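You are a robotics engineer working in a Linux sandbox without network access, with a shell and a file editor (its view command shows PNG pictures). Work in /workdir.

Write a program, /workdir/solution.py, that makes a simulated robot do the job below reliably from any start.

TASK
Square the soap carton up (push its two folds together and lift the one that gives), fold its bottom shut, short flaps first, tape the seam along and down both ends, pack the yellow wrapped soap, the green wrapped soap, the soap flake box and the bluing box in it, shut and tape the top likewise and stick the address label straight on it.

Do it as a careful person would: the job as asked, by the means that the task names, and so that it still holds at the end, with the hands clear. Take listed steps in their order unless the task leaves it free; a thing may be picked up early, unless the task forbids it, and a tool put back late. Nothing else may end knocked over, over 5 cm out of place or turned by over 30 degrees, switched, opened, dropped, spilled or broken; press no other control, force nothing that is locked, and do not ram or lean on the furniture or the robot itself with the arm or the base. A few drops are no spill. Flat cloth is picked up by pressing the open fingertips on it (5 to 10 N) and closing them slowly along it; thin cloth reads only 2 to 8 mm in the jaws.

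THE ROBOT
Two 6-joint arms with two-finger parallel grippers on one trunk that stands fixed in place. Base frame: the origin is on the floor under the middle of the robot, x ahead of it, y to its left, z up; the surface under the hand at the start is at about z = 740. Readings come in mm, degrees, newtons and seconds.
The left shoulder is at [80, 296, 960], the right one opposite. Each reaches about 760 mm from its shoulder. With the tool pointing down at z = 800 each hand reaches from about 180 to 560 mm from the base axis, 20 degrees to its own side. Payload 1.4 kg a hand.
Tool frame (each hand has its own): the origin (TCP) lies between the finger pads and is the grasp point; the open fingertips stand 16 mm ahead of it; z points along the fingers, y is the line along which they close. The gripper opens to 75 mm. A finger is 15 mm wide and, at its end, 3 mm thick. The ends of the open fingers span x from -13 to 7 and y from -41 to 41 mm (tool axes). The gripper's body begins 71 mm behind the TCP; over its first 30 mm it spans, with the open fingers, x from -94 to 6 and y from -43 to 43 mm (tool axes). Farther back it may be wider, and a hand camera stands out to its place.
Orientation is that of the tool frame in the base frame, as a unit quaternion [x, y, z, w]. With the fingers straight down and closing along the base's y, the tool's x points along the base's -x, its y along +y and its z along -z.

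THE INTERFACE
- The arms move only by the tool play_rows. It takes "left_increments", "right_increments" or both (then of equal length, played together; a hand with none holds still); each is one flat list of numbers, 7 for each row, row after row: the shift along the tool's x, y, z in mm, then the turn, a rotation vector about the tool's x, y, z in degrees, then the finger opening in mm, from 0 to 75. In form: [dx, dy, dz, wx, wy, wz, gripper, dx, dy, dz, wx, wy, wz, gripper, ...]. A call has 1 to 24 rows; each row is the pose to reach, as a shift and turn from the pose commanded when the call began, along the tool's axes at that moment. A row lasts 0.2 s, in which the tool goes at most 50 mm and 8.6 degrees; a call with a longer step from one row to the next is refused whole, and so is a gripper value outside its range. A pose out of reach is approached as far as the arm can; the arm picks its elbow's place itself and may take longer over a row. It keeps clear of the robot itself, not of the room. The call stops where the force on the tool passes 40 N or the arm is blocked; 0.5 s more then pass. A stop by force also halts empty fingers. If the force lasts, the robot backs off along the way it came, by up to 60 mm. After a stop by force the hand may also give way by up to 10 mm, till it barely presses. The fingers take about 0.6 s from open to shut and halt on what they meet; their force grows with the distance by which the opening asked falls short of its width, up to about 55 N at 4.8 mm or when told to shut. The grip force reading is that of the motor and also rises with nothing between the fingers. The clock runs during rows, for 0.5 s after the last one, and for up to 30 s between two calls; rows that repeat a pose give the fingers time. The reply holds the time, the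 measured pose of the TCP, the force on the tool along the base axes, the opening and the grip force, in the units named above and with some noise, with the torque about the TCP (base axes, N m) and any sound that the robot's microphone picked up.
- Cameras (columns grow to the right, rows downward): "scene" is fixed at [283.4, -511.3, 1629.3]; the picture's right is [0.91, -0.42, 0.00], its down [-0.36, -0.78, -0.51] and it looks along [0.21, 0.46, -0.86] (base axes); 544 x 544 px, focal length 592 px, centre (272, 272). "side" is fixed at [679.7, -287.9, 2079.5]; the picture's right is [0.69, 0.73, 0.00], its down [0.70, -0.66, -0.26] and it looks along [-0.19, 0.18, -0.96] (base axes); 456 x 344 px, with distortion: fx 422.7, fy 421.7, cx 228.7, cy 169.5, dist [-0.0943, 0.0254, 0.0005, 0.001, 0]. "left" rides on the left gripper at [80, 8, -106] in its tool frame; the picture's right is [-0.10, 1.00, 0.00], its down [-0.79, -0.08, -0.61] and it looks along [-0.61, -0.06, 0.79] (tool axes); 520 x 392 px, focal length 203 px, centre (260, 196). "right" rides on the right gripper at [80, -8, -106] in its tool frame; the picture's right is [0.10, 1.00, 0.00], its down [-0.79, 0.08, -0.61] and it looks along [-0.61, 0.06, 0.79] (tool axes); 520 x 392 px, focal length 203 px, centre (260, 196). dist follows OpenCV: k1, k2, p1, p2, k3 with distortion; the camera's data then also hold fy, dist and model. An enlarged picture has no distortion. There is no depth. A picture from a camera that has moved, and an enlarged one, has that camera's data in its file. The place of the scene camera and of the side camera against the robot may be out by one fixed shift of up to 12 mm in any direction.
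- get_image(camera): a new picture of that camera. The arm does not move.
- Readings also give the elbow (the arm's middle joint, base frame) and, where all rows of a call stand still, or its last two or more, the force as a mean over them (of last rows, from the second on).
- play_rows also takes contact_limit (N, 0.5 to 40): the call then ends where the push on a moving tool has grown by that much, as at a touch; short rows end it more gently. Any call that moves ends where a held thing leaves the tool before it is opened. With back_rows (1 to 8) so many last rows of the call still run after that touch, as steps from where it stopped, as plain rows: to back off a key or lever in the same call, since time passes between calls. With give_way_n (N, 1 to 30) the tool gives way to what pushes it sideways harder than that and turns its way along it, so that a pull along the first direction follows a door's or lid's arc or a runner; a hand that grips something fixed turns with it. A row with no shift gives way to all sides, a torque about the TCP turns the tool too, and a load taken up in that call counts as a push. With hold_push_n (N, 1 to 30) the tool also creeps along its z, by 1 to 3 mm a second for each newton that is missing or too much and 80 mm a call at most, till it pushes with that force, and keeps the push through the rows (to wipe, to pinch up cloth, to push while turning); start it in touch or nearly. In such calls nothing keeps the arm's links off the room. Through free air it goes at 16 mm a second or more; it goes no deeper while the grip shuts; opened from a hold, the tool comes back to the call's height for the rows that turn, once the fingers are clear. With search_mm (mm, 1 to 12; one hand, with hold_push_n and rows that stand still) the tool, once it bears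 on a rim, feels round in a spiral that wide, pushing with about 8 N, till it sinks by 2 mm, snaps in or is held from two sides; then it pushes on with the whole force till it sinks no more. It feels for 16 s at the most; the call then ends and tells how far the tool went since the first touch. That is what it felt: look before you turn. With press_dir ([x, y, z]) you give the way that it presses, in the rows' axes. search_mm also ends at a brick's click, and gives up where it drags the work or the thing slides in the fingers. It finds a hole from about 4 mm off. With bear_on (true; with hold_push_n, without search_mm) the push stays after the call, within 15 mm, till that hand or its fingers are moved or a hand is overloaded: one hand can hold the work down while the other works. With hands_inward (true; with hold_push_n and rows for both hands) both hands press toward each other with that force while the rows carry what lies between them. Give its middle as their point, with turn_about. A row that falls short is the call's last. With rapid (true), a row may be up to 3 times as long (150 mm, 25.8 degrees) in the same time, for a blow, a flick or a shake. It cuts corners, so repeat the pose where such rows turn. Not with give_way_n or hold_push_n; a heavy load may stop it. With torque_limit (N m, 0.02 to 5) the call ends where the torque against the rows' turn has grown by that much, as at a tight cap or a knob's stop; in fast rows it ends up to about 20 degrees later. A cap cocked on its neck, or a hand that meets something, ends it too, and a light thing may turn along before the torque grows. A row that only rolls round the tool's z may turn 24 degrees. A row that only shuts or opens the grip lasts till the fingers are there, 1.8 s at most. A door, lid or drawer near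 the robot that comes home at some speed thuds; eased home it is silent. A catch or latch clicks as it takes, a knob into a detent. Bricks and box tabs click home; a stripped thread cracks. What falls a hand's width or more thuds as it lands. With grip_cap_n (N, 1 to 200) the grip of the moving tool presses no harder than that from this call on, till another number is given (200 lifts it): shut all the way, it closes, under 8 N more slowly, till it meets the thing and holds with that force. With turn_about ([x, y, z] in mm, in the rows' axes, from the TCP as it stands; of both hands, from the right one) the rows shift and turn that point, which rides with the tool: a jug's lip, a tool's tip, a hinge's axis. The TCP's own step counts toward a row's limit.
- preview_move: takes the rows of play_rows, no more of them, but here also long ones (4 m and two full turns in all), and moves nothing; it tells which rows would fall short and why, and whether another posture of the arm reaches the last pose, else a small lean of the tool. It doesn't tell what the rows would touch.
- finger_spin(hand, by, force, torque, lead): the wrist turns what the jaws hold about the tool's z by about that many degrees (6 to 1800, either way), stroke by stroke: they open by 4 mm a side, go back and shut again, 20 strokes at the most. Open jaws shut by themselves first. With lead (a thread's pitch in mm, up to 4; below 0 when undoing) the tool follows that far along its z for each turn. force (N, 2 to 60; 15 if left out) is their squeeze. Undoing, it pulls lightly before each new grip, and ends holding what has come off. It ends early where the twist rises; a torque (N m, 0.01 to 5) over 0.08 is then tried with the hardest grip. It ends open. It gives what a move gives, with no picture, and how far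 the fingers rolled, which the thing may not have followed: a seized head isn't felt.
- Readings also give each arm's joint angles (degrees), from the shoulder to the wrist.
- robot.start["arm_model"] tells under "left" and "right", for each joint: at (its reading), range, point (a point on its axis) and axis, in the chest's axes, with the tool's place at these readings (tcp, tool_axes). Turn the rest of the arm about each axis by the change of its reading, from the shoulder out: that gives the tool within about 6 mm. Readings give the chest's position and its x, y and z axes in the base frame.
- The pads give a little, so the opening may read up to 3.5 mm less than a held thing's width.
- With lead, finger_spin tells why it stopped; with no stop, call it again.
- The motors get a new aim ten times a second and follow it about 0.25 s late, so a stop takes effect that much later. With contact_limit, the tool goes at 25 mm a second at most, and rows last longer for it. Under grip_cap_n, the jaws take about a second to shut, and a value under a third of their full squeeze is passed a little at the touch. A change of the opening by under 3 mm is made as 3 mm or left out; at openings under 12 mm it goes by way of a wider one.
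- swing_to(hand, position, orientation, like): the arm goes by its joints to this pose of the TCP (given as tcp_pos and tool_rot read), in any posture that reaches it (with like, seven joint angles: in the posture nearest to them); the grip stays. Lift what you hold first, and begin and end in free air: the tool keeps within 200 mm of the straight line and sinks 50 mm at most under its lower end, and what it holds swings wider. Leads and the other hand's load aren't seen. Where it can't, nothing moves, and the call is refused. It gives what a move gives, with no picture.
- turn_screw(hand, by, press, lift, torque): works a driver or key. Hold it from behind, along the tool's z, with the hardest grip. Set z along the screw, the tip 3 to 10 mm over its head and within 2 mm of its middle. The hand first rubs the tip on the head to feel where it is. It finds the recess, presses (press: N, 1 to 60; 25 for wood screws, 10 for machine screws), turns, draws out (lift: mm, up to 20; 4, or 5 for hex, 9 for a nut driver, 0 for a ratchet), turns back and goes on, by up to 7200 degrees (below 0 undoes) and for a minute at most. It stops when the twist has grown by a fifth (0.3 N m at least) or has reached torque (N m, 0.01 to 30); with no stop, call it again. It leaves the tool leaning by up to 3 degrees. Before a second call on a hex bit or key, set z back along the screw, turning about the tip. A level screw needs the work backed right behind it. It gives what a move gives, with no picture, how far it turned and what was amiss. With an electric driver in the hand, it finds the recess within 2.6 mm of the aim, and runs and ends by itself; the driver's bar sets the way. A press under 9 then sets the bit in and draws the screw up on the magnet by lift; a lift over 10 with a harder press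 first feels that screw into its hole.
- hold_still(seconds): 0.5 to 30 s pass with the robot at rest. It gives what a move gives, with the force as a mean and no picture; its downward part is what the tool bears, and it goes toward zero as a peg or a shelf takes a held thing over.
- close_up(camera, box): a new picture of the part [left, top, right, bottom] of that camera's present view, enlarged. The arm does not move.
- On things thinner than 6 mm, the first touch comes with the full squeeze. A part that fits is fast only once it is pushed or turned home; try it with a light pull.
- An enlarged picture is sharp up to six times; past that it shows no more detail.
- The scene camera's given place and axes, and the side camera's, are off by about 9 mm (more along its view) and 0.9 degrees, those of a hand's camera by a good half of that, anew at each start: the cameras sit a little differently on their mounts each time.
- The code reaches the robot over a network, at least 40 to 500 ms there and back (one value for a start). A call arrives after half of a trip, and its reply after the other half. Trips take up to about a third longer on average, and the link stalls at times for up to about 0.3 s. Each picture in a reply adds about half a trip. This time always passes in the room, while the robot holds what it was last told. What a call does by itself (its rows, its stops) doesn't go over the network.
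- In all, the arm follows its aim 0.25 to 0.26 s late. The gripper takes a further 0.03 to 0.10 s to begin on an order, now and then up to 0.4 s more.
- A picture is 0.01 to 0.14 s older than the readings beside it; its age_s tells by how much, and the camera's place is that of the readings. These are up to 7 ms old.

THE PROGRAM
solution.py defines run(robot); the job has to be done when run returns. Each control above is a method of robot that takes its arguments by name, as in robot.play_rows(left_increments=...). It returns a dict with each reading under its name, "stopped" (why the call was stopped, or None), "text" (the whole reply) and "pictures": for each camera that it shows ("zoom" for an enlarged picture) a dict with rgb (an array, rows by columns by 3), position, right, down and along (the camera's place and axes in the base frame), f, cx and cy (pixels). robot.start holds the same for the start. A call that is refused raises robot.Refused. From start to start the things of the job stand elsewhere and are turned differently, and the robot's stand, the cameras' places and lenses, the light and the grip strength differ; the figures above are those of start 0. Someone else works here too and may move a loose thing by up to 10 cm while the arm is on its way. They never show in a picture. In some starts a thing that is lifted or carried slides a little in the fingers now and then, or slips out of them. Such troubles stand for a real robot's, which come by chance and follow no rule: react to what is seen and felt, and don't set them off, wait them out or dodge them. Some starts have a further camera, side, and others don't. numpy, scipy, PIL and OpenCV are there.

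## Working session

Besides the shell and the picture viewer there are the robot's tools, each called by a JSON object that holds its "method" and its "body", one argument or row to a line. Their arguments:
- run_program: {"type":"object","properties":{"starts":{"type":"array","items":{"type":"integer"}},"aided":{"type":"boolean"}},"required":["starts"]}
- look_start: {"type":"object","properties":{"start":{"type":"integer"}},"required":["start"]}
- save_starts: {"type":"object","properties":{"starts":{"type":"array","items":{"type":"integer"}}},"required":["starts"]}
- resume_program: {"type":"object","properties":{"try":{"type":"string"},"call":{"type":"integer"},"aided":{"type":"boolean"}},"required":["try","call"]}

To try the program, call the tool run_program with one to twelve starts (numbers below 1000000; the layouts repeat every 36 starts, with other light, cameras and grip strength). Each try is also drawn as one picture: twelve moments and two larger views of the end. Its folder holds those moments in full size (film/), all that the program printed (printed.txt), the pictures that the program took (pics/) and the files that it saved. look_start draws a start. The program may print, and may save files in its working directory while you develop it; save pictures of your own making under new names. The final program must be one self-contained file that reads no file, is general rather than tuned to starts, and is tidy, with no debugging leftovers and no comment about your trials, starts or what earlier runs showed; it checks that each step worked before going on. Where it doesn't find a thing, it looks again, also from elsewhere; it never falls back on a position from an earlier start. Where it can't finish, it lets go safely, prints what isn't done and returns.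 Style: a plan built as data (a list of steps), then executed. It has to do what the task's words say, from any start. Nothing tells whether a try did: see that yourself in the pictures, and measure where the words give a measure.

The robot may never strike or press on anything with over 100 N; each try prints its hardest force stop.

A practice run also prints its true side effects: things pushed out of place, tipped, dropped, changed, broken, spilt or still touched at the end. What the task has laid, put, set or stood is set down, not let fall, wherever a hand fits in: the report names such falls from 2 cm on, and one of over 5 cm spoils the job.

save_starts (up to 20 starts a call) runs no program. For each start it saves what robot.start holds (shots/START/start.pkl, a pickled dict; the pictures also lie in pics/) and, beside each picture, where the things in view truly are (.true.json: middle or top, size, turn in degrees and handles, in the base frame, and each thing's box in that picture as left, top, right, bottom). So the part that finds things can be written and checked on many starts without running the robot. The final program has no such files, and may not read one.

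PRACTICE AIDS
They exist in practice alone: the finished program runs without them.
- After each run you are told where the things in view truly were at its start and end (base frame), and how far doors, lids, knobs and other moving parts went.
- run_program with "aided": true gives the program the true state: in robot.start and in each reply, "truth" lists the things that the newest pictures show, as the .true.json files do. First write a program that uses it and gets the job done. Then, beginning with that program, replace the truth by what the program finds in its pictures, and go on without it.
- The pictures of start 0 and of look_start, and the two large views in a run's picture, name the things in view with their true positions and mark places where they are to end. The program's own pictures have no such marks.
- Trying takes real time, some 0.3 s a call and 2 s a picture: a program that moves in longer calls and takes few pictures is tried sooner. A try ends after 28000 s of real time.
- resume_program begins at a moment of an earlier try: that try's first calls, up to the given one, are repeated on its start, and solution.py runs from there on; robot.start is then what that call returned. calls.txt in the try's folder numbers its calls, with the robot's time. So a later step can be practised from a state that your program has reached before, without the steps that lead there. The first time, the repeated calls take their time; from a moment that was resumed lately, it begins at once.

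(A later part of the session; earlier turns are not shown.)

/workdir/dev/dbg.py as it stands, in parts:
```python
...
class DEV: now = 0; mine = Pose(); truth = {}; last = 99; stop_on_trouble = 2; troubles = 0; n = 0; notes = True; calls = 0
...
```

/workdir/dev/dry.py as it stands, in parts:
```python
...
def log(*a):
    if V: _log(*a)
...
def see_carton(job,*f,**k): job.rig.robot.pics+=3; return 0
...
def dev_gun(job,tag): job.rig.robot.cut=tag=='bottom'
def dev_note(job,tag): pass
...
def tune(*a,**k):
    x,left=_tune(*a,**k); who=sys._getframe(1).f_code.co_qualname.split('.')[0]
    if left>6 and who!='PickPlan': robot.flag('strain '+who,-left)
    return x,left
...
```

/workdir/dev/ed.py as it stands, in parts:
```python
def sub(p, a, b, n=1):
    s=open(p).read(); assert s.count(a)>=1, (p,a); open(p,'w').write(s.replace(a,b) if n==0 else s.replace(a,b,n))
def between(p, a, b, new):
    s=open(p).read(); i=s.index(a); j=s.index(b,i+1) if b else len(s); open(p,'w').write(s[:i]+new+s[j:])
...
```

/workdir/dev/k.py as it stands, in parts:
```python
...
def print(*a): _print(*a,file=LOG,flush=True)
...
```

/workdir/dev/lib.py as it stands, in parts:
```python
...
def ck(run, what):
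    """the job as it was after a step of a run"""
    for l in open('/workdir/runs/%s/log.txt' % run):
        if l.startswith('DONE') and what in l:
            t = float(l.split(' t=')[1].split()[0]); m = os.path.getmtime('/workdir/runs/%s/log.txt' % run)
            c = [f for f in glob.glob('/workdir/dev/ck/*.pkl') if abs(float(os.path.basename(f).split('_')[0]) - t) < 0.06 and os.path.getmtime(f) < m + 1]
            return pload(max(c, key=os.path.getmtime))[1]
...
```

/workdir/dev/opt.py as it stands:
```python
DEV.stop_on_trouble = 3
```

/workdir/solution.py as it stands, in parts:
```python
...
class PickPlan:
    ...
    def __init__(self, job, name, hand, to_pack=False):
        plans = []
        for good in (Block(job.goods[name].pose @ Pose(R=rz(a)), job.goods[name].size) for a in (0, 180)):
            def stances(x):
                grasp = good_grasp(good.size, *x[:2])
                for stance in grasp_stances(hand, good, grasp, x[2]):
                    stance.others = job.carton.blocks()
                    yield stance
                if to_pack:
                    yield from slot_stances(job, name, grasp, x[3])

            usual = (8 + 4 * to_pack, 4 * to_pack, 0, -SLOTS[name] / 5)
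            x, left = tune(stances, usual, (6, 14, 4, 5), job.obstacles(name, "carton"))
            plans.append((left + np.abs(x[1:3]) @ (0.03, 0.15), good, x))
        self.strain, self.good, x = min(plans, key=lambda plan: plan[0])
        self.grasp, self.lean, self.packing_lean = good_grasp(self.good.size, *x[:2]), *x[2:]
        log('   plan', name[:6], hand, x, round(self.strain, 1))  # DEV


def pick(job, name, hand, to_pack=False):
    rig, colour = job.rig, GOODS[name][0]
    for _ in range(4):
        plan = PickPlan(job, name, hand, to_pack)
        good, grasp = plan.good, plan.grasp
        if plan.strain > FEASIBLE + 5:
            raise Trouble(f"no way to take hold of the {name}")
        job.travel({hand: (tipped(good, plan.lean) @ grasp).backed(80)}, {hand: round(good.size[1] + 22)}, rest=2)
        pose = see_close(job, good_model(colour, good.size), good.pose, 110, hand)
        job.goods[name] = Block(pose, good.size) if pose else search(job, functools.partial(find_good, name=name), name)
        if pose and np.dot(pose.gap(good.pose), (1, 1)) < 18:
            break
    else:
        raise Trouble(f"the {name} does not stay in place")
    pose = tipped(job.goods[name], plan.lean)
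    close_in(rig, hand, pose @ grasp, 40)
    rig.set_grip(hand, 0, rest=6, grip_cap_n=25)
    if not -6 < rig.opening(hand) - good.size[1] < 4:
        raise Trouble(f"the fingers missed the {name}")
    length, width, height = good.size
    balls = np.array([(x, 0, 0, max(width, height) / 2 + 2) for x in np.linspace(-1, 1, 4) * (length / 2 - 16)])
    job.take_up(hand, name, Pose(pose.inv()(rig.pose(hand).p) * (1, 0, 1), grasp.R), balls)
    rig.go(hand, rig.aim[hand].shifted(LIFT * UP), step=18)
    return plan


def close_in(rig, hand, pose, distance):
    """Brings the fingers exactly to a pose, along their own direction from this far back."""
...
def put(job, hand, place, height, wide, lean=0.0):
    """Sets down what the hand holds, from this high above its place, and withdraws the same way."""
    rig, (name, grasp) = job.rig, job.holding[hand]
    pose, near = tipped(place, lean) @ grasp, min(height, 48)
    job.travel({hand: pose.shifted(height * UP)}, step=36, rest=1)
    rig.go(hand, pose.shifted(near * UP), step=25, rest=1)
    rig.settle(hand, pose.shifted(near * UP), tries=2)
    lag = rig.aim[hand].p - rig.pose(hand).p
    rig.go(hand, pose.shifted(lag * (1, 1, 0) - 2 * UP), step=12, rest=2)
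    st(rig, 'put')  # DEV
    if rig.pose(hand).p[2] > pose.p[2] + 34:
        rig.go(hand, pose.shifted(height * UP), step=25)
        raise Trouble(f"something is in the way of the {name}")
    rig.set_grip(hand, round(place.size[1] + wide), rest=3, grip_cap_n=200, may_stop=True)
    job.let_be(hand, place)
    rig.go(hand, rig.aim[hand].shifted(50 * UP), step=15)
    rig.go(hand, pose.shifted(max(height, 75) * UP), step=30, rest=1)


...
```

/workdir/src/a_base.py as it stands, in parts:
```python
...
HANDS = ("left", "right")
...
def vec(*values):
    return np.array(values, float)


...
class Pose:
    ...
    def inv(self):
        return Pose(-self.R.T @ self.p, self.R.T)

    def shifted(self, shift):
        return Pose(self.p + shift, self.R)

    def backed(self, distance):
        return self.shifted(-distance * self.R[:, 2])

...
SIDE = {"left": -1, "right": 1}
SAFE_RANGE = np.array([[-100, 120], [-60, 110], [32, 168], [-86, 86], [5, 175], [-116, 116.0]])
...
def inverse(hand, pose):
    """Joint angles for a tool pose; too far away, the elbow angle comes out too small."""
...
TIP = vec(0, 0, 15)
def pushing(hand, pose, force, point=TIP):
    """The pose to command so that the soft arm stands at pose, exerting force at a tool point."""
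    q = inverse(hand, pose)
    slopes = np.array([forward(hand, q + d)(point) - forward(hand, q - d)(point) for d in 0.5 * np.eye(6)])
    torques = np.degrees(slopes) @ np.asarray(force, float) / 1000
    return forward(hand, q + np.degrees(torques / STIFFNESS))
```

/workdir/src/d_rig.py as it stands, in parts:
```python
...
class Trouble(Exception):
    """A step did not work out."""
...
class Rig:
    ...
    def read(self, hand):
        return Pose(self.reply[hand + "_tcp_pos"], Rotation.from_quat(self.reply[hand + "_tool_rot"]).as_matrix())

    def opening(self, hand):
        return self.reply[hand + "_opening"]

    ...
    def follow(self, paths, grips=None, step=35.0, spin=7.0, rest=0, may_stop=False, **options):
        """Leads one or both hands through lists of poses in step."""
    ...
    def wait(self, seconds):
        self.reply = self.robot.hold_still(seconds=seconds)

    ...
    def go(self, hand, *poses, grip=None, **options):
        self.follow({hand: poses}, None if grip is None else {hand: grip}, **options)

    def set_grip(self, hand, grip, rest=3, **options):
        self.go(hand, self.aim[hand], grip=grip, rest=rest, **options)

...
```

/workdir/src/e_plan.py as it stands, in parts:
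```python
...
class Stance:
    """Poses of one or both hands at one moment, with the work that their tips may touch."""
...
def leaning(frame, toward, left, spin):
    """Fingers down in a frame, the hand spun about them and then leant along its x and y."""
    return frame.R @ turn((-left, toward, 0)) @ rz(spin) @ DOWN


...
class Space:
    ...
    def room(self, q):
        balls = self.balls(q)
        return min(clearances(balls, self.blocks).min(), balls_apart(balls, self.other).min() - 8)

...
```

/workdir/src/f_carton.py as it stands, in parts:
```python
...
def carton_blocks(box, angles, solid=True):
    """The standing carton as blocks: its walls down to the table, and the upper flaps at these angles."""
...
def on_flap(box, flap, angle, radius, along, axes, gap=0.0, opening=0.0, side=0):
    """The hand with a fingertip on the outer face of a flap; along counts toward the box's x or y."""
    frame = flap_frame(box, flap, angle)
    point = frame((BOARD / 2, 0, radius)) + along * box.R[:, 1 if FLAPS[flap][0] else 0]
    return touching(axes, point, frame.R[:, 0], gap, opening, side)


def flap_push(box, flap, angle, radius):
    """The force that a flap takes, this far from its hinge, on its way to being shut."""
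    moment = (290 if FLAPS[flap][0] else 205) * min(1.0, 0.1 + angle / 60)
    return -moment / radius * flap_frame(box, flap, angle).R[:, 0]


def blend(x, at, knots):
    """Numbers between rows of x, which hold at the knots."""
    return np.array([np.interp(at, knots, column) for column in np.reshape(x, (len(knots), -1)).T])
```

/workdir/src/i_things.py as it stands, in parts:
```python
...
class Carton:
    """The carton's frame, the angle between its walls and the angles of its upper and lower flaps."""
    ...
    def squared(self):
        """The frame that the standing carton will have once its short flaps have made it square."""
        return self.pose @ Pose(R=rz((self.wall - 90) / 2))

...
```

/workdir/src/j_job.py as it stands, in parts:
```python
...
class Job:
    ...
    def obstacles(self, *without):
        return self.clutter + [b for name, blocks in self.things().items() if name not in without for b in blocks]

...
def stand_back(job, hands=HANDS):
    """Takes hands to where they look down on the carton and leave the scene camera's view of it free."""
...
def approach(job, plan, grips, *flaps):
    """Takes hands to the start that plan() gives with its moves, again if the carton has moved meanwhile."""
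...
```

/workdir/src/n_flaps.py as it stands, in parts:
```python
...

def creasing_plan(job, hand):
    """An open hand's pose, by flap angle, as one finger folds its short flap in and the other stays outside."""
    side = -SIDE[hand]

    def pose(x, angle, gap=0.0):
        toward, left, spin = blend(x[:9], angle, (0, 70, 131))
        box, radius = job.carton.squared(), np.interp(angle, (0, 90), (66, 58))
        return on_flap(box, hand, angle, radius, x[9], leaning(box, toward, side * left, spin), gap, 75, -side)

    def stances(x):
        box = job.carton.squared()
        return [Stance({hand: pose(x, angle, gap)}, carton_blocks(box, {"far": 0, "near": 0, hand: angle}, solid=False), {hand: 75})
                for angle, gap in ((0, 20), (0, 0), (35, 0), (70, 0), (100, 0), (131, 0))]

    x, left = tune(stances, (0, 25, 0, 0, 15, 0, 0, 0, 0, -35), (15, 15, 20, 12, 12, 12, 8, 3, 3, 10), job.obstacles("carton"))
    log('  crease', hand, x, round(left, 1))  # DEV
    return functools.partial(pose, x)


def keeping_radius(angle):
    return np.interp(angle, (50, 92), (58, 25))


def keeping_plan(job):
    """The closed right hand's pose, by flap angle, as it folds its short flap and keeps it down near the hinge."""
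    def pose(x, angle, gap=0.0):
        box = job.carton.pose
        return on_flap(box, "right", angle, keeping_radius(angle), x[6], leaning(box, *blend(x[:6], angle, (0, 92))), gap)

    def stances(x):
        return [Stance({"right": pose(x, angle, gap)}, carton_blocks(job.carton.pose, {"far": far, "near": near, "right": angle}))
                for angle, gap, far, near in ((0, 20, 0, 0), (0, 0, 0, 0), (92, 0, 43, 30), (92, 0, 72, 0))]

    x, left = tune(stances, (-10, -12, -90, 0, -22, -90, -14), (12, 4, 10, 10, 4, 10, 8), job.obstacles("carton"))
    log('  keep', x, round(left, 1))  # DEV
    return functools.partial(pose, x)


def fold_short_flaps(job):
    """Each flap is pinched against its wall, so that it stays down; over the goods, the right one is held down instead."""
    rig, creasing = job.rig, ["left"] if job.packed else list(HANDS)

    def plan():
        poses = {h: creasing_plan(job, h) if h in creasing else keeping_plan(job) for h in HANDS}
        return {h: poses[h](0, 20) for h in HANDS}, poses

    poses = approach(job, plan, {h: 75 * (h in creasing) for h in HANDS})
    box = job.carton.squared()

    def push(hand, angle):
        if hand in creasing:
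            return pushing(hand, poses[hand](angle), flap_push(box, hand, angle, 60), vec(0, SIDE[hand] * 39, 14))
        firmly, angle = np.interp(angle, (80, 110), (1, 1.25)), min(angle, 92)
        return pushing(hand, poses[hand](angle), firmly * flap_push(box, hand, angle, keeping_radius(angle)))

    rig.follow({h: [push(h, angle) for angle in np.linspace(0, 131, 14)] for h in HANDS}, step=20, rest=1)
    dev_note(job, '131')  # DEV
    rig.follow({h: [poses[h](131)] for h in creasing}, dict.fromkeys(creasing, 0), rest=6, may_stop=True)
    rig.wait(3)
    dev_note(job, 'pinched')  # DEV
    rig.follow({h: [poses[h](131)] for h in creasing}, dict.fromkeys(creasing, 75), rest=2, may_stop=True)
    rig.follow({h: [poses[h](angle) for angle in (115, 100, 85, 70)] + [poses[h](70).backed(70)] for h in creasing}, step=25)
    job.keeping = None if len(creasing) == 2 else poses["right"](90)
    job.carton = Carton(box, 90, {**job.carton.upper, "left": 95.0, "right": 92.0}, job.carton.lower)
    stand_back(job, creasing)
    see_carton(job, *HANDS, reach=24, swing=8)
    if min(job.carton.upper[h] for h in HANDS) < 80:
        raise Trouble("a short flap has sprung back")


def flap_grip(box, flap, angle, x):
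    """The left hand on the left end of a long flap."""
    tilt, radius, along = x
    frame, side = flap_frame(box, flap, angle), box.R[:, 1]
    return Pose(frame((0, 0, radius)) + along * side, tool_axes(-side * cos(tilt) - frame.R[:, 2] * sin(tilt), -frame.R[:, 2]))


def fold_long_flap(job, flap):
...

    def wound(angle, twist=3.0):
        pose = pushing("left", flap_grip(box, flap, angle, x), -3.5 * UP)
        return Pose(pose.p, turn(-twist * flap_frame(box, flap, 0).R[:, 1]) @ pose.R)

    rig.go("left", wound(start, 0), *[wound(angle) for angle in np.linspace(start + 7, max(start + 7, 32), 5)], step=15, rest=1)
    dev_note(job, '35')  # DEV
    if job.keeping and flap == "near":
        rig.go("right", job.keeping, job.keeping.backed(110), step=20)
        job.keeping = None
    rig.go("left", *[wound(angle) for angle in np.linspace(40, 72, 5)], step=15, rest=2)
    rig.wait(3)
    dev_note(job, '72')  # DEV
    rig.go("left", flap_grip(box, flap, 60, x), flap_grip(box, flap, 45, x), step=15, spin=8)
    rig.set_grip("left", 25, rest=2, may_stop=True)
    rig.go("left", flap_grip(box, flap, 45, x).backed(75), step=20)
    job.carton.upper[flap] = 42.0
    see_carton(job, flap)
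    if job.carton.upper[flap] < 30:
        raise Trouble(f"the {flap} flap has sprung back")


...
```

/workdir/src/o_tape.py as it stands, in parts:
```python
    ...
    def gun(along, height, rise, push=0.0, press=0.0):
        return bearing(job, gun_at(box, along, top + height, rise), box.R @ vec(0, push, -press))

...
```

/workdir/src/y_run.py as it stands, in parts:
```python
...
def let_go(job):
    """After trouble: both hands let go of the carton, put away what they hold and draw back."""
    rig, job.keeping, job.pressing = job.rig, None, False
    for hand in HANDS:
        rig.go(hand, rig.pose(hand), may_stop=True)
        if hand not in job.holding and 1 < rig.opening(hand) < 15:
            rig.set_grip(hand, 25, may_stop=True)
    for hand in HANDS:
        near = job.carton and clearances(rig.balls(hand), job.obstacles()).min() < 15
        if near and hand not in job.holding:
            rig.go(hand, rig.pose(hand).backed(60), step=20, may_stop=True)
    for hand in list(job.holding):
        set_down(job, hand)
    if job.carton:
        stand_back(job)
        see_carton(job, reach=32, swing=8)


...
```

```bash
cd /workdir; cat src/o_tape.py src/g_gun.py src/p_label.py
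```

```text
# ---------------------------------------------------------------- taping

FOR_TAPING = gun_grasp(178, 10, True)


def gun_strain(job, gun, grasp):
    lifted = gun.shifted(55 * UP)
    return worst([Stance({"right": p}, openings={"right": 52}) for p in (gun @ grasp, (gun @ grasp).backed(70), lifted @ grasp)],
                 job.obstacles("gun"))


def bearing(job, gun, force=(0, 0, 0)):
    """The pose to command so that the held gun stands at a pose, its roller pushing with a force."""
    grasp = job.holding["right"][1]
    pose = pushing("right", gun @ grasp, GUN_WEIGHT * UP, grasp.inv()(GUN_MIDDLE))
    return pushing("right", pose, force, grasp.inv().p)


def rolled(gun, roll):
    """The gun turned about its handle, and how high it then has to be lifted to rest on its edge."""
    return gun @ Pose((0, HANDLE_Y, 0), rx(roll)) @ Pose((0, -HANDLE_Y, 0)), 82 * abs(sin(roll)) * UP


def find_gun_again(job):
    """Whether the gun is still about where it was."""
    expected = job.gun
    pose = see_close(job, gun_model(), expected @ Pose(ROLL), 380, "right")
    job.gun = pose @ Pose(-ROLL) if pose else search(job, find_gun, "tape gun")
    return pose and np.dot(job.gun.gap(expected), (1, 2)) < 25


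def take_gun(job, grasp, roll=0.0):
    rig = job.rig
    job.travel({"right": (rolled(job.gun, roll)[0] @ grasp).backed(70)}, {"right": 52}, rest=2)
    if not find_gun_again(job):
        raise Trouble("the tape gun has been moved")
    gun, lift = rolled(job.gun, roll)
    close_in(rig, "right", gun @ grasp, 42)
    along, _, height = gun.inv()(rig.pose("right").p)
    rig.set_grip("right", 30, rest=1, grip_cap_n=200)
    rig.go("right", rig.aim["right"].shifted(lift / 2), grip=0, rest=4)
    if not 17 < rig.opening("right") < 29:
        raise Trouble("the fingers missed the tape gun's handle")
    job.take_up("right", "gun", Pose((along, HANDLE_Y, height), grasp.R), GUN_BALLS)


def release_gun(job, gun, roll=0.0):
    rig, pose = job.rig, rolled(gun, roll)[0] @ job.holding["right"][1]
    rig.go("right", pose.shifted(rolled(gun, roll)[1] / 2 - UP), step=10, rest=1)
    rig.set_grip("right", 52, may_stop=True)
    job.let_be("right", gun)
    rig.go("right", pose.backed(75), step=25)


def lay_gun(job, gun):
    job.travel({"right": bearing(job, gun.shifted(50 * UP))})
    job.rig.go("right", bearing(job, gun.shifted(8 * UP)), step=12)
    release_gun(job, gun)


def shift_gun(job, goal, slack=0.0):
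    """Slides the gun to the goal, give or take the slack; where it lies far out, the hand leans and tips it."""
    middle = Pose(GUN_MIDDLE)

    def eased(x):
        dx, dy, yaw = slack * np.tanh(x[4:])
        return goal @ middle @ Pose((dx, dy, 0), rz(0.75 * yaw)) @ middle.inv()

    def stances(x):
        return [Stance({"right": (rolled(gun, roll)[0] @ gun_grasp(*x[:2], False)).backed(back)}, openings={"right": 52})
                for gun, roll in ((job.gun, x[2]), (eased(x), x[3])) for back in (0, 70)]

    x, left = tune(stances, (232, 10, 0, 0, 0, 0, 0), (5, 12, 4, 2, 0.5, 0.5, 0.5), job.obstacles("gun"))
    log('  shift gun', x, round(left, 1), np.array(job.gun.gap(goal)))  # DEV
    take_gun(job, gun_grasp(*x[:2], False), x[2])
    first, last = (Pose.shifted(*rolled(gun, roll)) @ middle for gun, roll in ((job.gun, x[2]), (eased(x), x[3])))
    way = [first.towards(last, k) @ middle.inv() @ job.holding["right"][1] for k in np.linspace(0, 1, 6)]
    job.rig.go("right", *[pose.shifted(3 * UP) for pose in way], step=15, spin=6, rest=1)
    job.rig.settle("right", way[-1].shifted(UP), within=3, tries=2)
    release_gun(job, eased(x), x[3])


def handy_gun_pose(job, near):
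    """The nearest pose in which the gun lies free and can be held as taping needs."""
    middle, others, best = Pose(GUN_MIDDLE), job.obstacles("gun") + working_zone(job.work), (np.inf, None)
    changes = itertools.product(range(-140, 41, 20), range(-60, 161, 20), range(-12, 67, 6))
    for cost, x, y, yaw in sorted((math.hypot(x, y) / 25 + abs(yaw) / 12, x, y, yaw) for x, y, yaw in changes):
        if cost > best[0]:
            break
        gun = (near @ middle @ Pose(R=rz(yaw))).shifted((x, y, 0)) @ middle.inv()
        if job.rig.room("right", gun @ FOR_TAPING) < 0 or not job.table.holds(gun([ROLL, (-225, HANDLE_Y, 0)]), 10).all():
            continue
        crowded = max(0, 15 - clearances(placed(gun, GUN_BALLS), others).min())
        best = min(best, (cost + gun_strain(job, gun, FOR_TAPING) + crowded, gun), key=lambda option: option[0])
    if not best[1]:
        raise Trouble("no place to take the tape gun from")
    return best[1]


def ready_gun(job):
    for _ in range(3):
        if gun_strain(job, job.gun, FOR_TAPING) < 10:
            return
        shift_gun(job, handy_gun_pose(job, job.gun))
        find_gun_again(job)
    raise Trouble("the tape gun does not come to lie within reach")


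def return_gun(job):
    for attempt in range(3):
        find_gun_again(job)
        far, turned = (job.gun @ Pose(GUN_MIDDLE)).gap(job.gun_home @ Pose(GUN_MIDDLE))
        log('  gun from home', round(far), round(turned))  # DEV
        if far < (38 if attempt else 25) and turned < (23 if attempt else 15):
            return
        shift_gun(job, job.gun_home, 22 / (1 + attempt / 2))
    raise Trouble("the tape gun is not back in its place")


def far_hold(box, x, gap=0.0):
    """The closed left hand on the far flap, out of the gun's way."""
    return touching(leaning(box, *x[1:]), box((66, 105 * np.tanh(x[0] / 105), LONG_HINGE + BOARD / 2)), UP, gap)


def far_hold_plan(job):
    box = job.carton.pose
    guns = [gun_at(box, *place) for place in ((40, 12, 85), (123, 12, 46), (136, -56, 42), (165, -30, 46))]

    def stances(x):
        return [Stance({"left": far_hold(box, x), "right": gun @ FOR_TAPING}, carton_blocks(box, SHUT), {"right": 22},
                       placed(gun, GUN_BALLS)) for gun in guns]

    x, left = tune(stances, (60, 40, 40, -60), (60, 25, 25, 40), job.obstacles("carton", "gun"))
    log('  far hold', x, round(left, 1))  # DEV
    return functools.partial(far_hold, box, x)


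def run_tape(job, across, hold):
    """Rolls the tape up the right end, along the seam and down the left end, and cuts it.
    The left hand keeps the flaps down: across the seam at first, then on the far flap."""
    rig, box, top, steep, low = job.rig, job.carton.pose, -3.0, 86, 42

    def gun(along, height, rise, push=0.0, press=0.0):
        return bearing(job, gun_at(box, along, top + height, rise), box.R @ vec(0, push, -press))

    def roller():
        return (box.inv() @ rig.pose("right") @ job.holding["right"][1].inv()).p - (0, 0, LONG_HINGE + BOARD / 2)

    def holding(pose, push, press):
        return pushing("left", pose, box.R @ vec(0, push, -press))

    job.travel({"right": gun(-165, -45, steep)}, rest=1)
    dev_gun(job, 'ready')  # DEV
    rig.heard.clear()
    rig.go("right", gun(-160, -54, steep), gun(-140, -54, steep), step=15)
    rig.both([{"right": gun(-135, -54, steep, 6), "left": holding(across, -2.5, 12)}], step=10, rest=1)
    right_end = roller()[1]
    dev_gun(job, 'wall')  # DEV
    rig.go("right", gun(right_end, -18, steep, 6), step=10)
    rig.go("right", gun(right_end, 18, steep, 4.5), step=5)
    dev_gun(job, 'over')  # DEV
    rig.both([{"right": gun(right_end + 23, 24, steep), "left": holding(across, 0, 12)}], step=10)
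    rig.go("right", gun(right_end + 25, 12, steep, 0.5, 5), step=8)
    dev_gun(job, 'down')  # DEV
    rig.go("right", gun(-25, 12, 90, 0.5, 5), step=14)
    top += roller()[2] - ROLLER
    dev_gun(job, 'mid')  # DEV
    rig.go("left", across.shifted(25 * UP), step=25)
    job.travel({"left": hold(25)}, {"left": 0})
    rig.go("left", hold(), holding(hold(), 0, 9), step=12, rest=1)
    rig.go("right", gun(40, 12, 85, 0.5, 5), gun(112, 12, 48, 0.5, 5), step=14)
    dev_gun(job, 'end')  # DEV
    left_end = right_end + 2 * (HALF_LENGTH + BOARD / 2 + ROLLER) - 1
    for landing in (-8, -14):
        rig.go("right", gun(left_end + 4, 12, low, 0.5, 4), gun(left_end + 15, 8, low, 0, 2), step=6)
        dev_gun(job, 'drop')  # DEV
        rig.go("right", gun(left_end + 14, landing - 2, low), gun(left_end + 4, landing, low), step=8)
        dev_gun(job, 'off')  # DEV
        rig.both([{"right": gun(left_end, landing, low, -5.5), "left": holding(hold(), 2, 9)}], step=8, rest=1)
        dev_gun(job, 'wall2')  # DEV
        rig.go("right", gun(left_end, -60, low, -5.5), step=10, rest=1)
        dev_gun(job, 'bottom')  # DEV
        if roller()[2] < -35:
            break
    whole = "rip" in rig.heard and "snap" not in rig.heard
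    rig.both([{"right": gun(left_end + 8, -58, low), "left": holding(hold(), 0, 9)}], step=15)
    rig.go("right", gun(left_end + 12, -58, 64, -2), step=10, spin=4, rest=1)
    dev_gun(job, 'tilted')  # DEV
    rig.go("right", gun(left_end + 25, -50, 55), step=15)
    rig.go("left", hold(20), hold(20).shifted(box.R @ vec(45, 0, 45)), step=25)
    rig.go("right", gun(left_end + 45, 20, 55), gun(165, 65, 80), gun(60, 70, 90), step=25)
    dev_gun(job, 'cut')  # DEV
    return whole


def tape_shows(job):
    """Whether tape is seen all along the seam and well down both ends, more orange or shinier than the card beside it."""
    top, wall = LONG_HINGE + BOARD / 2, HALF_LENGTH + BOARD / 2
    spots = [(y, top) for y in np.linspace(-105, 105, 8)] + [(side * wall, top - depth) for side in (-1, 1) for depth in (14, 32)]
    points = job.carton.pose([[(x, y, z) for x in (-45, -9, 0, 9, 45)] for y, z in spots])
    views, contrasts = job.rig.look_at(job.carton.pose.p, 380), []
    for view in views:
        logs = np.log(view.sample(cv2.blur(view.rgb, (3, 3)), points) + 8.0)
        excess = np.median(logs[:, 1:4], axis=1) - logs[:, [0, 4]].mean(1)
        contrast = np.maximum(excess[:, 0] - excess[:, 2], excess[:, 0])
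        behind = hidden(view.pose.p, points.reshape(-1, 3), job.carton.blocks()).reshape(points.shape[:2])
        contrasts.append(np.where((view.sees(points) & ~behind).all(1), contrast, -np.inf))
    log('  tape', *['%s %s' % (v.camera[0], np.round(100 * np.maximum(c, -0.99)).astype(int)) for v, c in zip(views, contrasts)])  # DEV
    keep(job, 'tape', views, job.carton.model(), job.carton.pose, 380)  # DEV
    best = np.max(contrasts, axis=0)
    return ((best > 0.12) | np.isinf(best)).all()


def tape(job):
    ready_gun(job)
    across, hold = press_flaps_shut(job), far_hold_plan(job)
    take_gun(job, FOR_TAPING)
    rest = job.gun
    job.rig.go("right", bearing(job, rest.shifted(60 * UP)), step=20)
    unbroken = run_tape(job, across, hold)
    job.pressing = False
    lay_gun(job, rest)
    stand_back(job)
    see_carton(job, reach=32, swing=10)
    if not (tape_shows(job) and unbroken):
        raise Trouble("the tape does not run the whole way")

# ---------------------------------------------------------------- the tape gun

# Its frame: origin in the roller, x from the handle toward the roller, z up as it lies on the table.
ROLLER, ROLL, HANDLE_Y, GUN_WEIGHT, GUN_MIDDLE = 12.0, vec(-106, 58, 0), 30.0, 4.5, vec(-125, 50, 0)
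GUN_BALLS = np.array([[0, 0, z, 12] for z in (-17, 0, 17)] + [[-11, 20, z, 6] for z in (-20, 0, 20)]
                     + [[ROLL[0] + 40 * cos(a), ROLL[1] + 40 * sin(a), z, 16] for a in range(0, 360, 40) for z in (-14, 14)]
                     + [[x, HANDLE_Y, 2, 16] for x in (-180, -215, -250, -284)]
                     + [[x, 8, -24, 6] for x in (-30, -60, -90)], float)


def gun_grasp(back, tilt, flipped):
    """The hand on the handle, in the gun's frame; flipped, its camera looks from over the roll."""
    return Pose((-back, HANDLE_Y, -4), ry(-tilt) @ DOWN @ rz(180 * flipped))


def gun_at(box, along, height, rise):
    """The gun over the seam: roller at this place against the carton's top, handle raised by rise."""
    x = vec(0, -cos(rise), -sin(rise))
    return box @ Pose((0, along, LONG_HINGE + BOARD / 2 + height), np.column_stack([x, np.cross((-1, 0, 0), x), (-1, 0, 0)]))

# ---------------------------------------------------------------- the label

LABEL_PLACE = Pose((-40, 5, LONG_HINGE + BOARD / 2), rz(-90))


def label_grasp(tilt, depth=16):
    """The left hand on the label's free end, in the label's frame."""
    axes = tool_axes((cos(tilt), 0, -sin(tilt)), (0, 1, 0))
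    return Pose(vec(depth - LABEL[0] / 2, 0, 0) - axes @ vec(0, 0, 16), axes)


def take_label(job):
    rig, grasp = job.rig, label_grasp(25)
    for _ in range(3):
        expected = job.feeder
        job.travel({"left": expected @ Pose((-55, 0, 18)) @ grasp}, {"left": 22}, rest=2)
        pose = see_close(job, label_model(), expected, 180, "left")
        job.feeder = pose or search(job, find_label, "label")
        if pose and np.dot(pose.gap(expected), (1, 1)) < 18:
            break
    else:
        raise Trouble("the label does not stay in place")
    for back, step in ((25, 15), (0, 8)):
        pose = job.feeder @ Pose((-back, 0, 0)) @ grasp
        rig.go("left", pose, step=step, rest=1)
        rig.settle("left", pose)
    rig.set_grip("left", 0, rest=4, grip_cap_n=200)
    st(rig, 'label grip')  # DEV
    offset = job.feeder.inv()(rig.pose("left").p) - grasp.p
    rig.go("left", *[job.feeder @ Pose((-back, 0, up)) @ grasp for back, up in ((10, 10), (25, 25), (40, 45), (50, 80))], step=8)
    st(rig, 'label off')  # DEV
    if rig.opening("left") < 0.15:
        raise Trouble("the fingers missed the label")
    balls = np.array([(x, y, (-57 - x) / 3, 14) for x in (-20, 15, 48) for y in (-26, 0, 26)])
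    job.take_up("left", "label", grasp.shifted(offset * (1, 1, 0)), balls)


def stick_label(job):
    """The left hand lays the label's far end on the carton, the right presses it on, and then all of it."""
    rig = job.rig
    if "left" not in job.holding:
        take_label(job)
    offset = Pose(job.holding["left"][1].p - label_grasp(25).p)

    def laying(tilt, forth, up):
        return job.carton.pose @ LABEL_PLACE @ Pose((forth, 0, up)) @ offset @ label_grasp(tilt)

    def finger(along, gap=0.0, across=0.0):
        box = job.carton.pose
        return touching(leaning(box, -25, -22, -60), (box @ LABEL_PLACE)((along, across, 0)), UP, gap)

    def press(along, across=0.0):
        rig.go("right", finger(along, 20, across), finger(along, 0, across),
               pushing("right", finger(along, 0, across), -6 * UP), step=13, rest=2)

    approach(job, lambda: ({"left": laying(10, 8, 85), "right": finger(110, 60)}, None), {"right": 0})
    rig.go("left", laying(10, 8, 62), step=12, rest=1)
    rig.settle("left", laying(10, 8, 62), within=1)
    lag = Pose(rig.aim["left"].p - rig.pose("left").p)
    rig.go("left", *[lag @ laying(*place) for place in ((10, 7, 38), (20, 3, 22), (30, 0, 6))], step=7, rest=1)
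    press(42)
    rig.set_grip("left", 14, rest=2, may_stop=True)
    job.let_be("left", None)
    rig.go("left", laying(30, -15, 6), step=5)
    rig.go("left", laying(30, -40, 8), laying(30, -75, 45), step=15)
    for along in (14, -14, -43):
        rig.go("right", rig.pose("right").shifted(10 * UP), step=14)
        press(along)
    rig.go("right", finger(-43, 30), finger(20, 80), step=20)


def check_label(job):
    stand_back(job)
    see_carton(job)
    goal = job.carton.pose @ LABEL_PLACE
    model = Model([Block(Pose(), LABEL)], 10)
    model.add_spots("white", 1.0, np.linspace(-50, 50, 8), (-33, 33), [0.2])
    pose, match = best_fit(job.rig.look_at(goal.p, 260), model, [goal], 140, 32, 30)
    log('label on carton', goal.inv()(pose.p), goal.gap(pose), match)  # DEV
    if match < THING_MATCH or goal.gap(pose)[1] > 8:
        raise Trouble("the label does not lie straight on the carton")
```

```bash
cd /workdir; export OMP_NUM_THREADS=1 OPENBLAS_NUM_THREADS=1; cat dev/ed.py; cat > dev/t2.py <<'EOF'
exec(open('dev/ed.py').read())
between(N, 'def keeping_radius', 'def flap_grip', '''def keeping_plan(job):
    """The closed right hand's pose, by flap angle and distance from the hinge, on its short flap."""
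    def pose(x, angle, gap=0.0, radius=60):
        box = job.carton.pose
        return on_flap(box, "right", angle, radius, x[6], leaning(box, *blend(x[:6], angle, (0, 95))), gap)

    def stances(x):
        return [Stance({"right": pose(x, *place)}, carton_blocks(job.carton.pose, {"far": far, "near": near, "right": place[0]}))
                for *place, far, near in ((0, 20, 0, 0), (0, 0, 0, 0), (95, 0, KEPT_AT, 43, 30), (95, 0, KEPT_AT, 72, 0))]

    x, left = tune(stances, (-10, -12, -90, 0, -22, -90, -14), (12, 4, 10, 10, 4, 10, 8), job.obstacles("carton"))
    log('  keep', x, round(left, 1))  # DEV
    return functools.partial(pose, x)


def keep_down(job, pose, start=0):
    """The right fingertip folds its short flap flat, and slides back along it to make way for the long flaps."""
    rig, box = job.rig, job.carton.pose

    def push(angle, radius):
        return pushing("right", pose(angle, 0, radius), flap_push(box, "right", angle, radius))

    if start < 75:
        rig.go("right", *[push(angle, 60) for angle in np.linspace(0, 48, 6)], step=15)
        dev_note(job, 'keep48')  # DEV
        rig.go("right", *[push(angle, 60) for angle in np.linspace(58, 98, 5)], step=15, rest=10)
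        dev_note(job, 'keep98')  # DEV
    rig.go("right", *[push(95, radius) for radius in (45, 36, KEPT_AT)], step=8, rest=1)
    for _ in range(3):
        _, along, height = box.inv()(rig.pose("right")(TIP) - pose(95, 0, KEPT_AT)(TIP) + box.p)
        log('   kept at', round(along, 1), round(height, 1))  # DEV
        if along < 4:
            break
        rig.go("right", rig.aim["right"].shifted(-0.8 * along * box.R[:, 1]), step=6, rest=1)
    dev_note(job, 'kept')  # DEV
    job.keeping = rig.pose("right")


def fold_short_flaps(job):
    """Each flap is pinched against its wall, so that it stays down; over the goods, the right one is held down instead."""
    rig, creasing = job.rig, ["left"] if job.packed else list(HANDS)

    def plan():
        poses = {h: creasing_plan(job, h) if h in creasing else keeping_plan(job) for h in HANDS}
        return {h: poses[h](0, 20) for h in HANDS}, poses

    poses = approach(job, plan, {h: 75 * (h in creasing) for h in HANDS})
    box = job.carton.squared()

    def push(hand, angle):
        return pushing(hand, poses[hand](angle), flap_push(box, hand, angle, 60), vec(0, SIDE[hand] * 39, 14))

    rig.follow({h: [poses[h](0)] for h in HANDS}, step=20)
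    first = [h for h in creasing if job.carton.upper[h] > 45] or creasing
    for hands in filter(None, (first, [h for h in creasing if h not in first])):
        rig.follow({h: [push(h, angle) for angle in np.linspace(0, 131, 14)] for h in hands}, step=20, rest=1)
        dev_note(job, '131')  # DEV
        rig.follow({h: [poses[h](131)] for h in hands}, dict.fromkeys(hands, 0), rest=6, may_stop=True)
    if job.packed:
        keep_down(job, poses["right"])
    else:
        rig.wait(3)
    dev_note(job, 'pinched')  # DEV
    rig.follow({h: [poses[h](131)] for h in creasing}, dict.fromkeys(creasing, 75), rest=2, may_stop=True)
    rig.follow({h: [poses[h](angle) for angle in (115, 100, 85, 70)] + [poses[h](70).backed(70)] for h in creasing}, step=25)
    job.carton = Carton(box, 90, {**job.carton.upper, "left": 95.0, "right": 95.0}, job.carton.lower)
    stand_back(job, creasing)
    see_carton(job, *HANDS, reach=24, swing=8)
    if min(job.carton.upper[h] for h in HANDS) < 80:
        raise Trouble("a short flap has sprung back")


''')
sub(N, "def creasing_plan(job, hand):", "KEPT_AT = 27\n\n\ndef creasing_plan(job, hand):")
sub(O, '''    rig.go("right", gun(left_end + 12, -58, 64, -2), step=10, spin=4, rest=1)
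    dev_gun(job, 'tilted')  # DEV
''', '')
sub(K, '''        self.strain, self.good, x = min(''', '''        self.strain, self.good, x = min(''')
sub(K, "plans.append((left + np.abs(x[1:3]) @ (0.03, 0.15), good, x))", "plans.append((left + np.abs(x[1:3]) @ (0.04, 0.25), good, x))")
sub(K, '''    if not -6 < rig.opening(hand) - good.size[1] < 4:
''', '''    if rig.opening(hand) < 20:
''')
sub(K, '''step=18)
    return plan
''', '''step=18)
    if not -6 < rig.opening(hand) - width < 5:
        raise Trouble(f"the {name} sits askew in the fingers")
    return plan
''')
sub(K, "rig.set_grip(hand, round(place.size[1] + wide), rest=3", "rig.set_grip(hand, min(round(rig.opening(hand) + wide), 75), rest=3")
sub(Y, '''        if hand not in job.holding and 1 < rig.opening(hand) < 15:
            rig.set_grip(hand, 25, may_stop=True)''', '''        if hand not in job.holding and rig.opening(hand) > rig.grip[hand] + 1:
            rig.set_grip(hand, min(rig.opening(hand) + 22, 75), grip_cap_n=200, may_stop=True)''')
EOF
python3 dev/t2.py; ./mk dev/opt.py; V=1 N=5 python3 dev/dry.py 0 2>&1 | tail -32
```

```text
def sub(p, a, b, n=1):
    s=open(p).read(); assert s.count(a)>=1, (p,a); open(p,'w').write(s.replace(a,b) if n==0 else s.replace(a,b,n))
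def between(p, a, b, new):
    s=open(p).read(); i=s.index(a); j=s.index(b,i+1) if b else len(s); open(p,'w').write(s[:i]+new+s[j:])
A,B,C,D,E,F,G,H,I,J,K,L,M,N,O,P,Y=['/workdir/src/%s.py'%n for n in 'a_base b_shape c_calib d_rig e_plan f_carton g_gun h_see i_things j_job k_goods l_square m_turn n_flaps o_tape p_label y_run'.split()]
20:49:32
--- find the things
    t 0 cpu 0.0
--- make room
places [370. -70. 740.] 8.0 route 2 work [ 418. -175.  740.] cost 4.8 0.2
   plan soap f left [ 7.8 17.9 -1.7 -6.8] 1.1
   plan soap f left [ 7.8 17.9 -1.7 -6.8] 1.1
  put l t=30 p [331.9 403.1 753.7] err [-3.7 -3.3 -3.9] [-0.5  0.6  0.2] F [0 0 0] op 52.0 room 32
  put r t=30 p [355.6 -92.8 989.8] err [0. 0. 0.] [0. 0. 0.] F [0 0 0] op 75.0 room 10
    t 35 cpu 3.2
--- draw the flat carton near
  drag left [-10.  30.  -5.  18.   0.] 0.0
  drag right [-10.   0.   0.  -8.   0.] 0.0
  dragged l t=44 p [319.4   7.2 744. ] err [-0.6 -0.1  1.2] [ 0.1 -0.5  0.3] F [0 0 0] op 0.0 room 62
  dragged r t=44 p [ 361.8 -249.8  756. ] err [-0.8  2.1  1.2] [ 0.5 -0.3  0.6] F [0 0 0] op 0.0 room 48
    t 11 cpu 0.9
--- square the carton up
    t 40 cpu 1.7
--- turn it bottom up
  pinch left [ 52.  29. -18.] 0.0
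  pinch right [ 59.   46.  -17.9] 0.1
  misses [ 2.6 -0.  29.6] [-11.4  -0.    6. ]
  misses [0.8 0.  5.6] [-2.7 -0.   0.6]
  misses [ 0.2 -0.   1.1] [-0.6  0.   0. ]
    t 42 cpu 4.8
layout 0 sim 128 s, 20 pics, cpu 10
   make room: {'l~feeder': 1}
   turn it bottom up: {'l~robot': -18, 'limit r J4': 0}
```

```bash
cd /workdir; export OMP_NUM_THREADS=1 OPENBLAS_NUM_THREADS=1; cat dev/dry.py; V=1 python3 dev/dry.py 0 2>&1 | grep -v "^  put\|^  gun \|^   plan" | tail -42 | cut -c1-180
```

```text
import sys
exec(open('/workdir/dev/lib.py').read())
V=int(os.environ.get('V',0)); DEV.notes=False; DEV.now=0
_log=log
def log(*a):
    if V: _log(*a)
class Fake:
    class Refused(Exception): pass
    def __init__(s):
        s.P={'left':Pose((317,235,1004),DOWN),'right':Pose((271,-17,958),DOWN)}; s.g={h:75. for h in HANDS}; s.t=0; s.job=None; s.pics=0; s.bad={}
        s.start=s.reply(); s.start['pictures']={'scene':dict(rgb=np.zeros((8,8,3),np.uint8),f=1,cx=1,cy=1,position=(0,0,0),right=(1,0,0),down=(0,1,0),along=(0,0,1))}
    def reply(s):
        r=dict(time_s=s.t,stopped=None,text='heard: rip\n' if s.job and s.job.holding.get('right',(0,))[0]=='gun' else '',pictures={})
        if r['text'] and 'rip' in s.job.rig.heard and s.job.rig.aim['right'].p[2]>1 and getattr(s,'cut',0): r['text']='heard: snap'
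        for h in HANDS:
            r[h+'_tcp_pos']=s.P[h].p; r[h+'_tool_rot']=Rotation.from_matrix(s.P[h].R).as_quat(); r[h+'_ft_force']=(0,0,0); r[h+'_joint angles']=[0]*7
            o=s.g[h]
            if o==0 and s.job:
                j=s.job; p=s.P[h].p
                if h in j.holding: n=j.holding[h][0]; o=21.8 if n=='gun' else .4 if n=='label' else GOODS[n][1][1]
                elif any(np.linalg.norm(g.pose.p-p)<40 for g in j.goods.values()): o=min(j.goods.values(),key=lambda g:np.linalg.norm(g.pose.p-p)).size[1]
                elif np.linalg.norm(j.gun((-205,30,0))-p)<50: o=21.8
                elif s.what.endswith('long flap'): o=2.6
                elif 'label' in s.what: o=.4
            r[h+'_opening']=o
        return r
    def flag(s,k,v): s.bad[k]=min(s.bad.get(k,99),round(v))
    def play_rows(s,**k):
        rows={h:np.reshape(k[h+'_increments'],(-1,7)) for h in HANDS if h+'_increments' in k}; P0=dict(s.P); j=s.job
        for i in range(len(next(iter(rows.values())))):
            for h,r in rows.items():
                P=P0[h]@Pose(r[i,:3],turn(r[i,3:6])); a,b=s.P[h].gap(P); assert a<50.01 and b<8.61,(a,b); s.P[h]=P; s.g[h]=r[i,6]
            s.t+=.2
            if not j.carton: continue
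            B={}
            for h in HANDS:
                P=j.rig.to_true(h,s.P[h]); q=inverse(h,P); B[h]=np.vstack([hand_balls(h,P,round(s.g[h]),q),placed(P,j.rig.held[h])])
                if h in rows:
                    room=j.rig.room(h,s.P[h])
                    if room<1: s.flag('limit %s J%d'%(h[0],1+np.minimum(q-SAFE_RANGE[:,0],SAFE_RANGE[:,1]-q).argmin()),room)
                    for n,bl in dict(j.things(),clutter=j.clutter,robot=ROBOT).items():
                        if n=='carton': continue
                        c=clearances(B[h],bl)
                        if c.min()<3 and not (c.argmin()<len(FINGER_BALLS)*2 and (n[:6] in s.what or n=='gun' and 'tape' in s.what or n=='feeder' and 'label' in s.what or n in GOODS and s.what=='make room')): s.flag('%s~%s'%(h[0],n[:7]),c.min())
            d=balls_apart(B['left'],B['right']).min()
            if d<10: s.flag('arms',d)
        s.t+=1.0; return s.reply()
    def hold_still(s,seconds): s.t+=seconds; return s.reply()
def survey_stub(job):
    job.__dict__.update(pload('dev/jobs/%d.pkl'%LAYOUT)); 
    for h in HANDS: job.rig.robot.P[h]=forward(h,SURVEY[h][-1])
    job.rig.reply=job.rig.robot.reply()
    for h in HANDS: job.rig.told[h]=job.rig.read(h); job.rig.aim[h]=job.rig.pose(h); job.rig.led[h]=inverse(h,job.rig.aim[h])
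def see_carton(job,*f,**k): job.rig.robot.pics+=3; return 0
def see_close(job,model,guess,size,hand): job.rig.robot.pics+=2; return guess

def tape_shows(job): return True
def check_stub(job): stand_back(job)
def dev_gun(job,tag): job.rig.robot.cut=tag=='bottom'
def dev_note(job,tag): pass
_tune=tune
def tune(*a,**k):
    x,left=_tune(*a,**k); who=sys._getframe(1).f_code.co_qualname.split('.')[0]
    if left>6 and who!='PickPlan': robot.flag('strain '+who,-left)
    return x,left
for LAYOUT in [int(a) for a in sys.argv[1:]] or sorted(int(os.path.basename(f)[:-4]) for f in glob.glob('dev/jobs/*.pkl')):
    robot=Fake(); job=robot.job=Job(robot); out=[]; c0=time.process_time()
    for what,step,*args in PLAN[:int(os.environ.get("N",99))]:
        robot.what=what; robot.bad={}; t0=robot.t; c1=time.process_time(); log('---',what)
        try: {survey:survey_stub,check_label:check_stub}.get(step,step)(job,*args)
        except Trouble as e: pdump('dev/dry%d.pkl'%LAYOUT,job,robot); out.append('   TROUBLE %s: %s %s'%(what,e,[f.name for f in traceback.extract_tb(e.__traceback__)][1:])); break
        finally:
            if robot.bad: out.append('   %s: %s'%(what,robot.bad))
        log('    t %.0f cpu %.1f'%(robot.t-t0,time.process_time()-c1))
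    print('layout',LAYOUT,'sim %.0f s, %d pics, cpu %.0f'%(robot.t,robot.pics,time.process_time()-c0)); print('\n'.join(out),flush=True)
    t 77 cpu 4.1
--- pack the soap flake box
    t 74 cpu 3.1
--- pack the bluing box
    t 81 cpu 3.8
--- fold the top's short flaps
  crease left [  0.   25.    0.    0.   15.    0.    5.4  -0.8   0.2 -37.3] 0.4
  keep [-11.2 -11.9 -90.1  -8.3 -27.  -74.9  -9.1] 1.2
   kept at -17.2 -30.8
    t 31 cpu 1.3
--- fold the top's far long flap
  grip far [22.3 56.1 97.7] 3.2
    t 23 cpu 0.5
--- fold the top's near long flap
  grip near [ 20.6  66.2 109.4] 8.6
    t 26 cpu 0.7
--- tape the top
  pressed l t=794 p [327.3 -49.7 789.9] err [-2.2  2.7 -6. ] [ 0.9 -0.  -0.5] F [0 0 0] op 55.0 room 61
  pressed r t=794 p [ 511.2 -327.9  834.2] err [ 27.3  -9.2 -91.6] [-1.3 -4.2  0.3] F [0 0 0] op 0.0 room -26
  far hold [ 60.  40.  40. -60.] 0.0
    t 110 cpu 3.3
--- put the tape gun back
  shift gun [232.  10.   0.   0.   0.   0.   0.] 0.0 [56. 24.]
    t 27 cpu 0.3
--- stick the label on
  label grip l t=939 p [494.  198.1 826.6] err [-2.   0.2  2.6] [-0.4 -0.4  0.4] F [0 0 0] op 0.4 room 27
  label grip r t=939 p [ 327.2 -525.   840.8] err [ 2.3 -2.1  5. ] [-0.1 -0.8  0.2] F [0 0 0] op 52.0 room 45
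  label off l t=943 p [444.1 198.7 901.2] err [-3.4  1.5 -0.6] [0.  0.2 0.4] F [0 0 0] op 0.4 room 20
  label off r t=943 p [ 327.2 -525.   840.8] err [ 2.3 -2.1  5. ] [-0.1 -0.8  0.2] F [0 0 0] op 52.0 room 45
    t 60 cpu 0.9
--- check the label
    t 3 cpu 0.3
layout 0 sim 985 s, 135 pics, cpu 46
   make room: {'l~feeder': 1}
   turn it bottom up: {'l~robot': -18, 'limit r J4': 0}
   fold the bottom's short flaps: {'limit r J4': 0}
   tape the bottom: {'limit l J3': 0, 'limit l J4': 0}
   turn it upright: {'l~robot': -7}
   fold the top's far long flap: {'l~robot': -2}
   fold the top's near long flap: {'strain fold_long_flap': -9, 'l~robot': 3, 'limit r J4': 0}
   tape the top: {'limit r J4': 0, 'limit l J3': 0}
   stick the label on: {'arms': -6}
```

```bash
cd /workdir; export OMP_NUM_THREADS=1 OPENBLAS_NUM_THREADS=1; cat > dev/t1.py <<'EOF'
exec(open('/workdir/dev/lib.py').read())
job=ck('063_start0','pack the bluing')
box=job.carton.pose
pose=keeping_plan(job)
P=pose(95,0,27)
for b in (0,30,60,90,110):
    print(b, inverse('right',P.backed(b)), job.rig.room('right',P.backed(b)), box.inv()(P.backed(b)(TIP)))
for d in ((0,-30,20),(0,-50,30),(0,-70,40),(0,-90,50)):
    Q=P.shifted(box.R@vec(*d)); print(d, inverse('right',Q), job.rig.room('right',Q))
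print(SAFE_RANGE.T)
EOF
python3 dev/t1.py
```

```text
  keep [-10.  -12.  -90.   -6.7 -27.  -75.7 -10.2] 1.2
0 [-8.1 53.7 63.8 76.1 65.5 31.4] 6.361562726085637 [-10.9 -90.3  49.6]
30 [-9.6 54.5 56.3 83.5 65.9 29.8] -1.055913830238751 [ -14.3 -103.9   76.2]
60 [-11.1  56.8  46.1  92.1  66.3  28.2] -9.636746588467446 [ -17.6 -117.5  102.7]
90 [-12.5  62.7  28.7 104.2  66.6  26.7] -21.69522313573492 [ -21.  -131.1  129.2]
110 [-13.5  68.4   8.3 119.2  66.9  25.7] -36.76270909773264 [ -23.2 -140.2  146.9]
(0, -30, 20) [-10.8  59.7  48.   87.1  66.2  28.6] -4.627647014668554
(0, -50, 30) [-12.4  67.2  31.3  97.1  66.6  26.8] -14.581952687704074
(0, -70, 40) [-14.   75.2   4.9 116.1  67.   25.2] -33.61713396012276
(0, -90, 50) [-15.5  74.6  -9.2 131.4  67.5  23.6] -48.963618832422156
[[-100.  -60.   32.  -86.    5. -116.]
 [ 120.  110.  168.   86.  175.  116.]]
```

```bash
cd /workdir; export OMP_NUM_THREADS=1 OPENBLAS_NUM_THREADS=1; cat > dev/t2.py <<'EOF'
exec(open('dev/ed.py').read())
sub(N, 'job.keeping = rig.pose("right")', 'job.keeping = [pose(95, 0, KEPT_AT), pose(0, 25)]')
sub(N, 'rig.go("right", job.keeping, job.keeping.backed(110), step=20)', 'rig.go("right", *job.keeping, step=15)')
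sub(N, '''    job.carton.upper[flap] = 42.0
''', '''    job.carton.upper[flap] = 42.0
    dev_note(job, 'released')  # DEV
''')
sub(N, '''        job.keeping = None
    rig.go("left", *[wound''', '''        job.keeping = None
        dev_note(job, 'unkept')  # DEV
    rig.go("left", *[wound''')
EOF
python3 dev/t2.py; ./mk dev/opt.py; python3 dev/dry.py 0 2>&1 | tail -12 | cut -c1-180
```

```text
20:51:03
layout 0 sim 984 s, 135 pics, cpu 42
   make room: {'l~feeder': 1}
   turn it bottom up: {'l~robot': -18, 'limit r J4': 0}
   fold the bottom's short flaps: {'limit r J4': 0}
   tape the bottom: {'limit l J3': 0, 'limit l J4': 0}
   turn it upright: {'l~robot': -7}
   fold the top's far long flap: {'l~robot': -2}
   fold the top's near long flap: {'strain fold_long_flap': -9, 'l~robot': 3}
   tape the top: {'limit l J3': 0}
   stick the label on: {'arms': -6}
```

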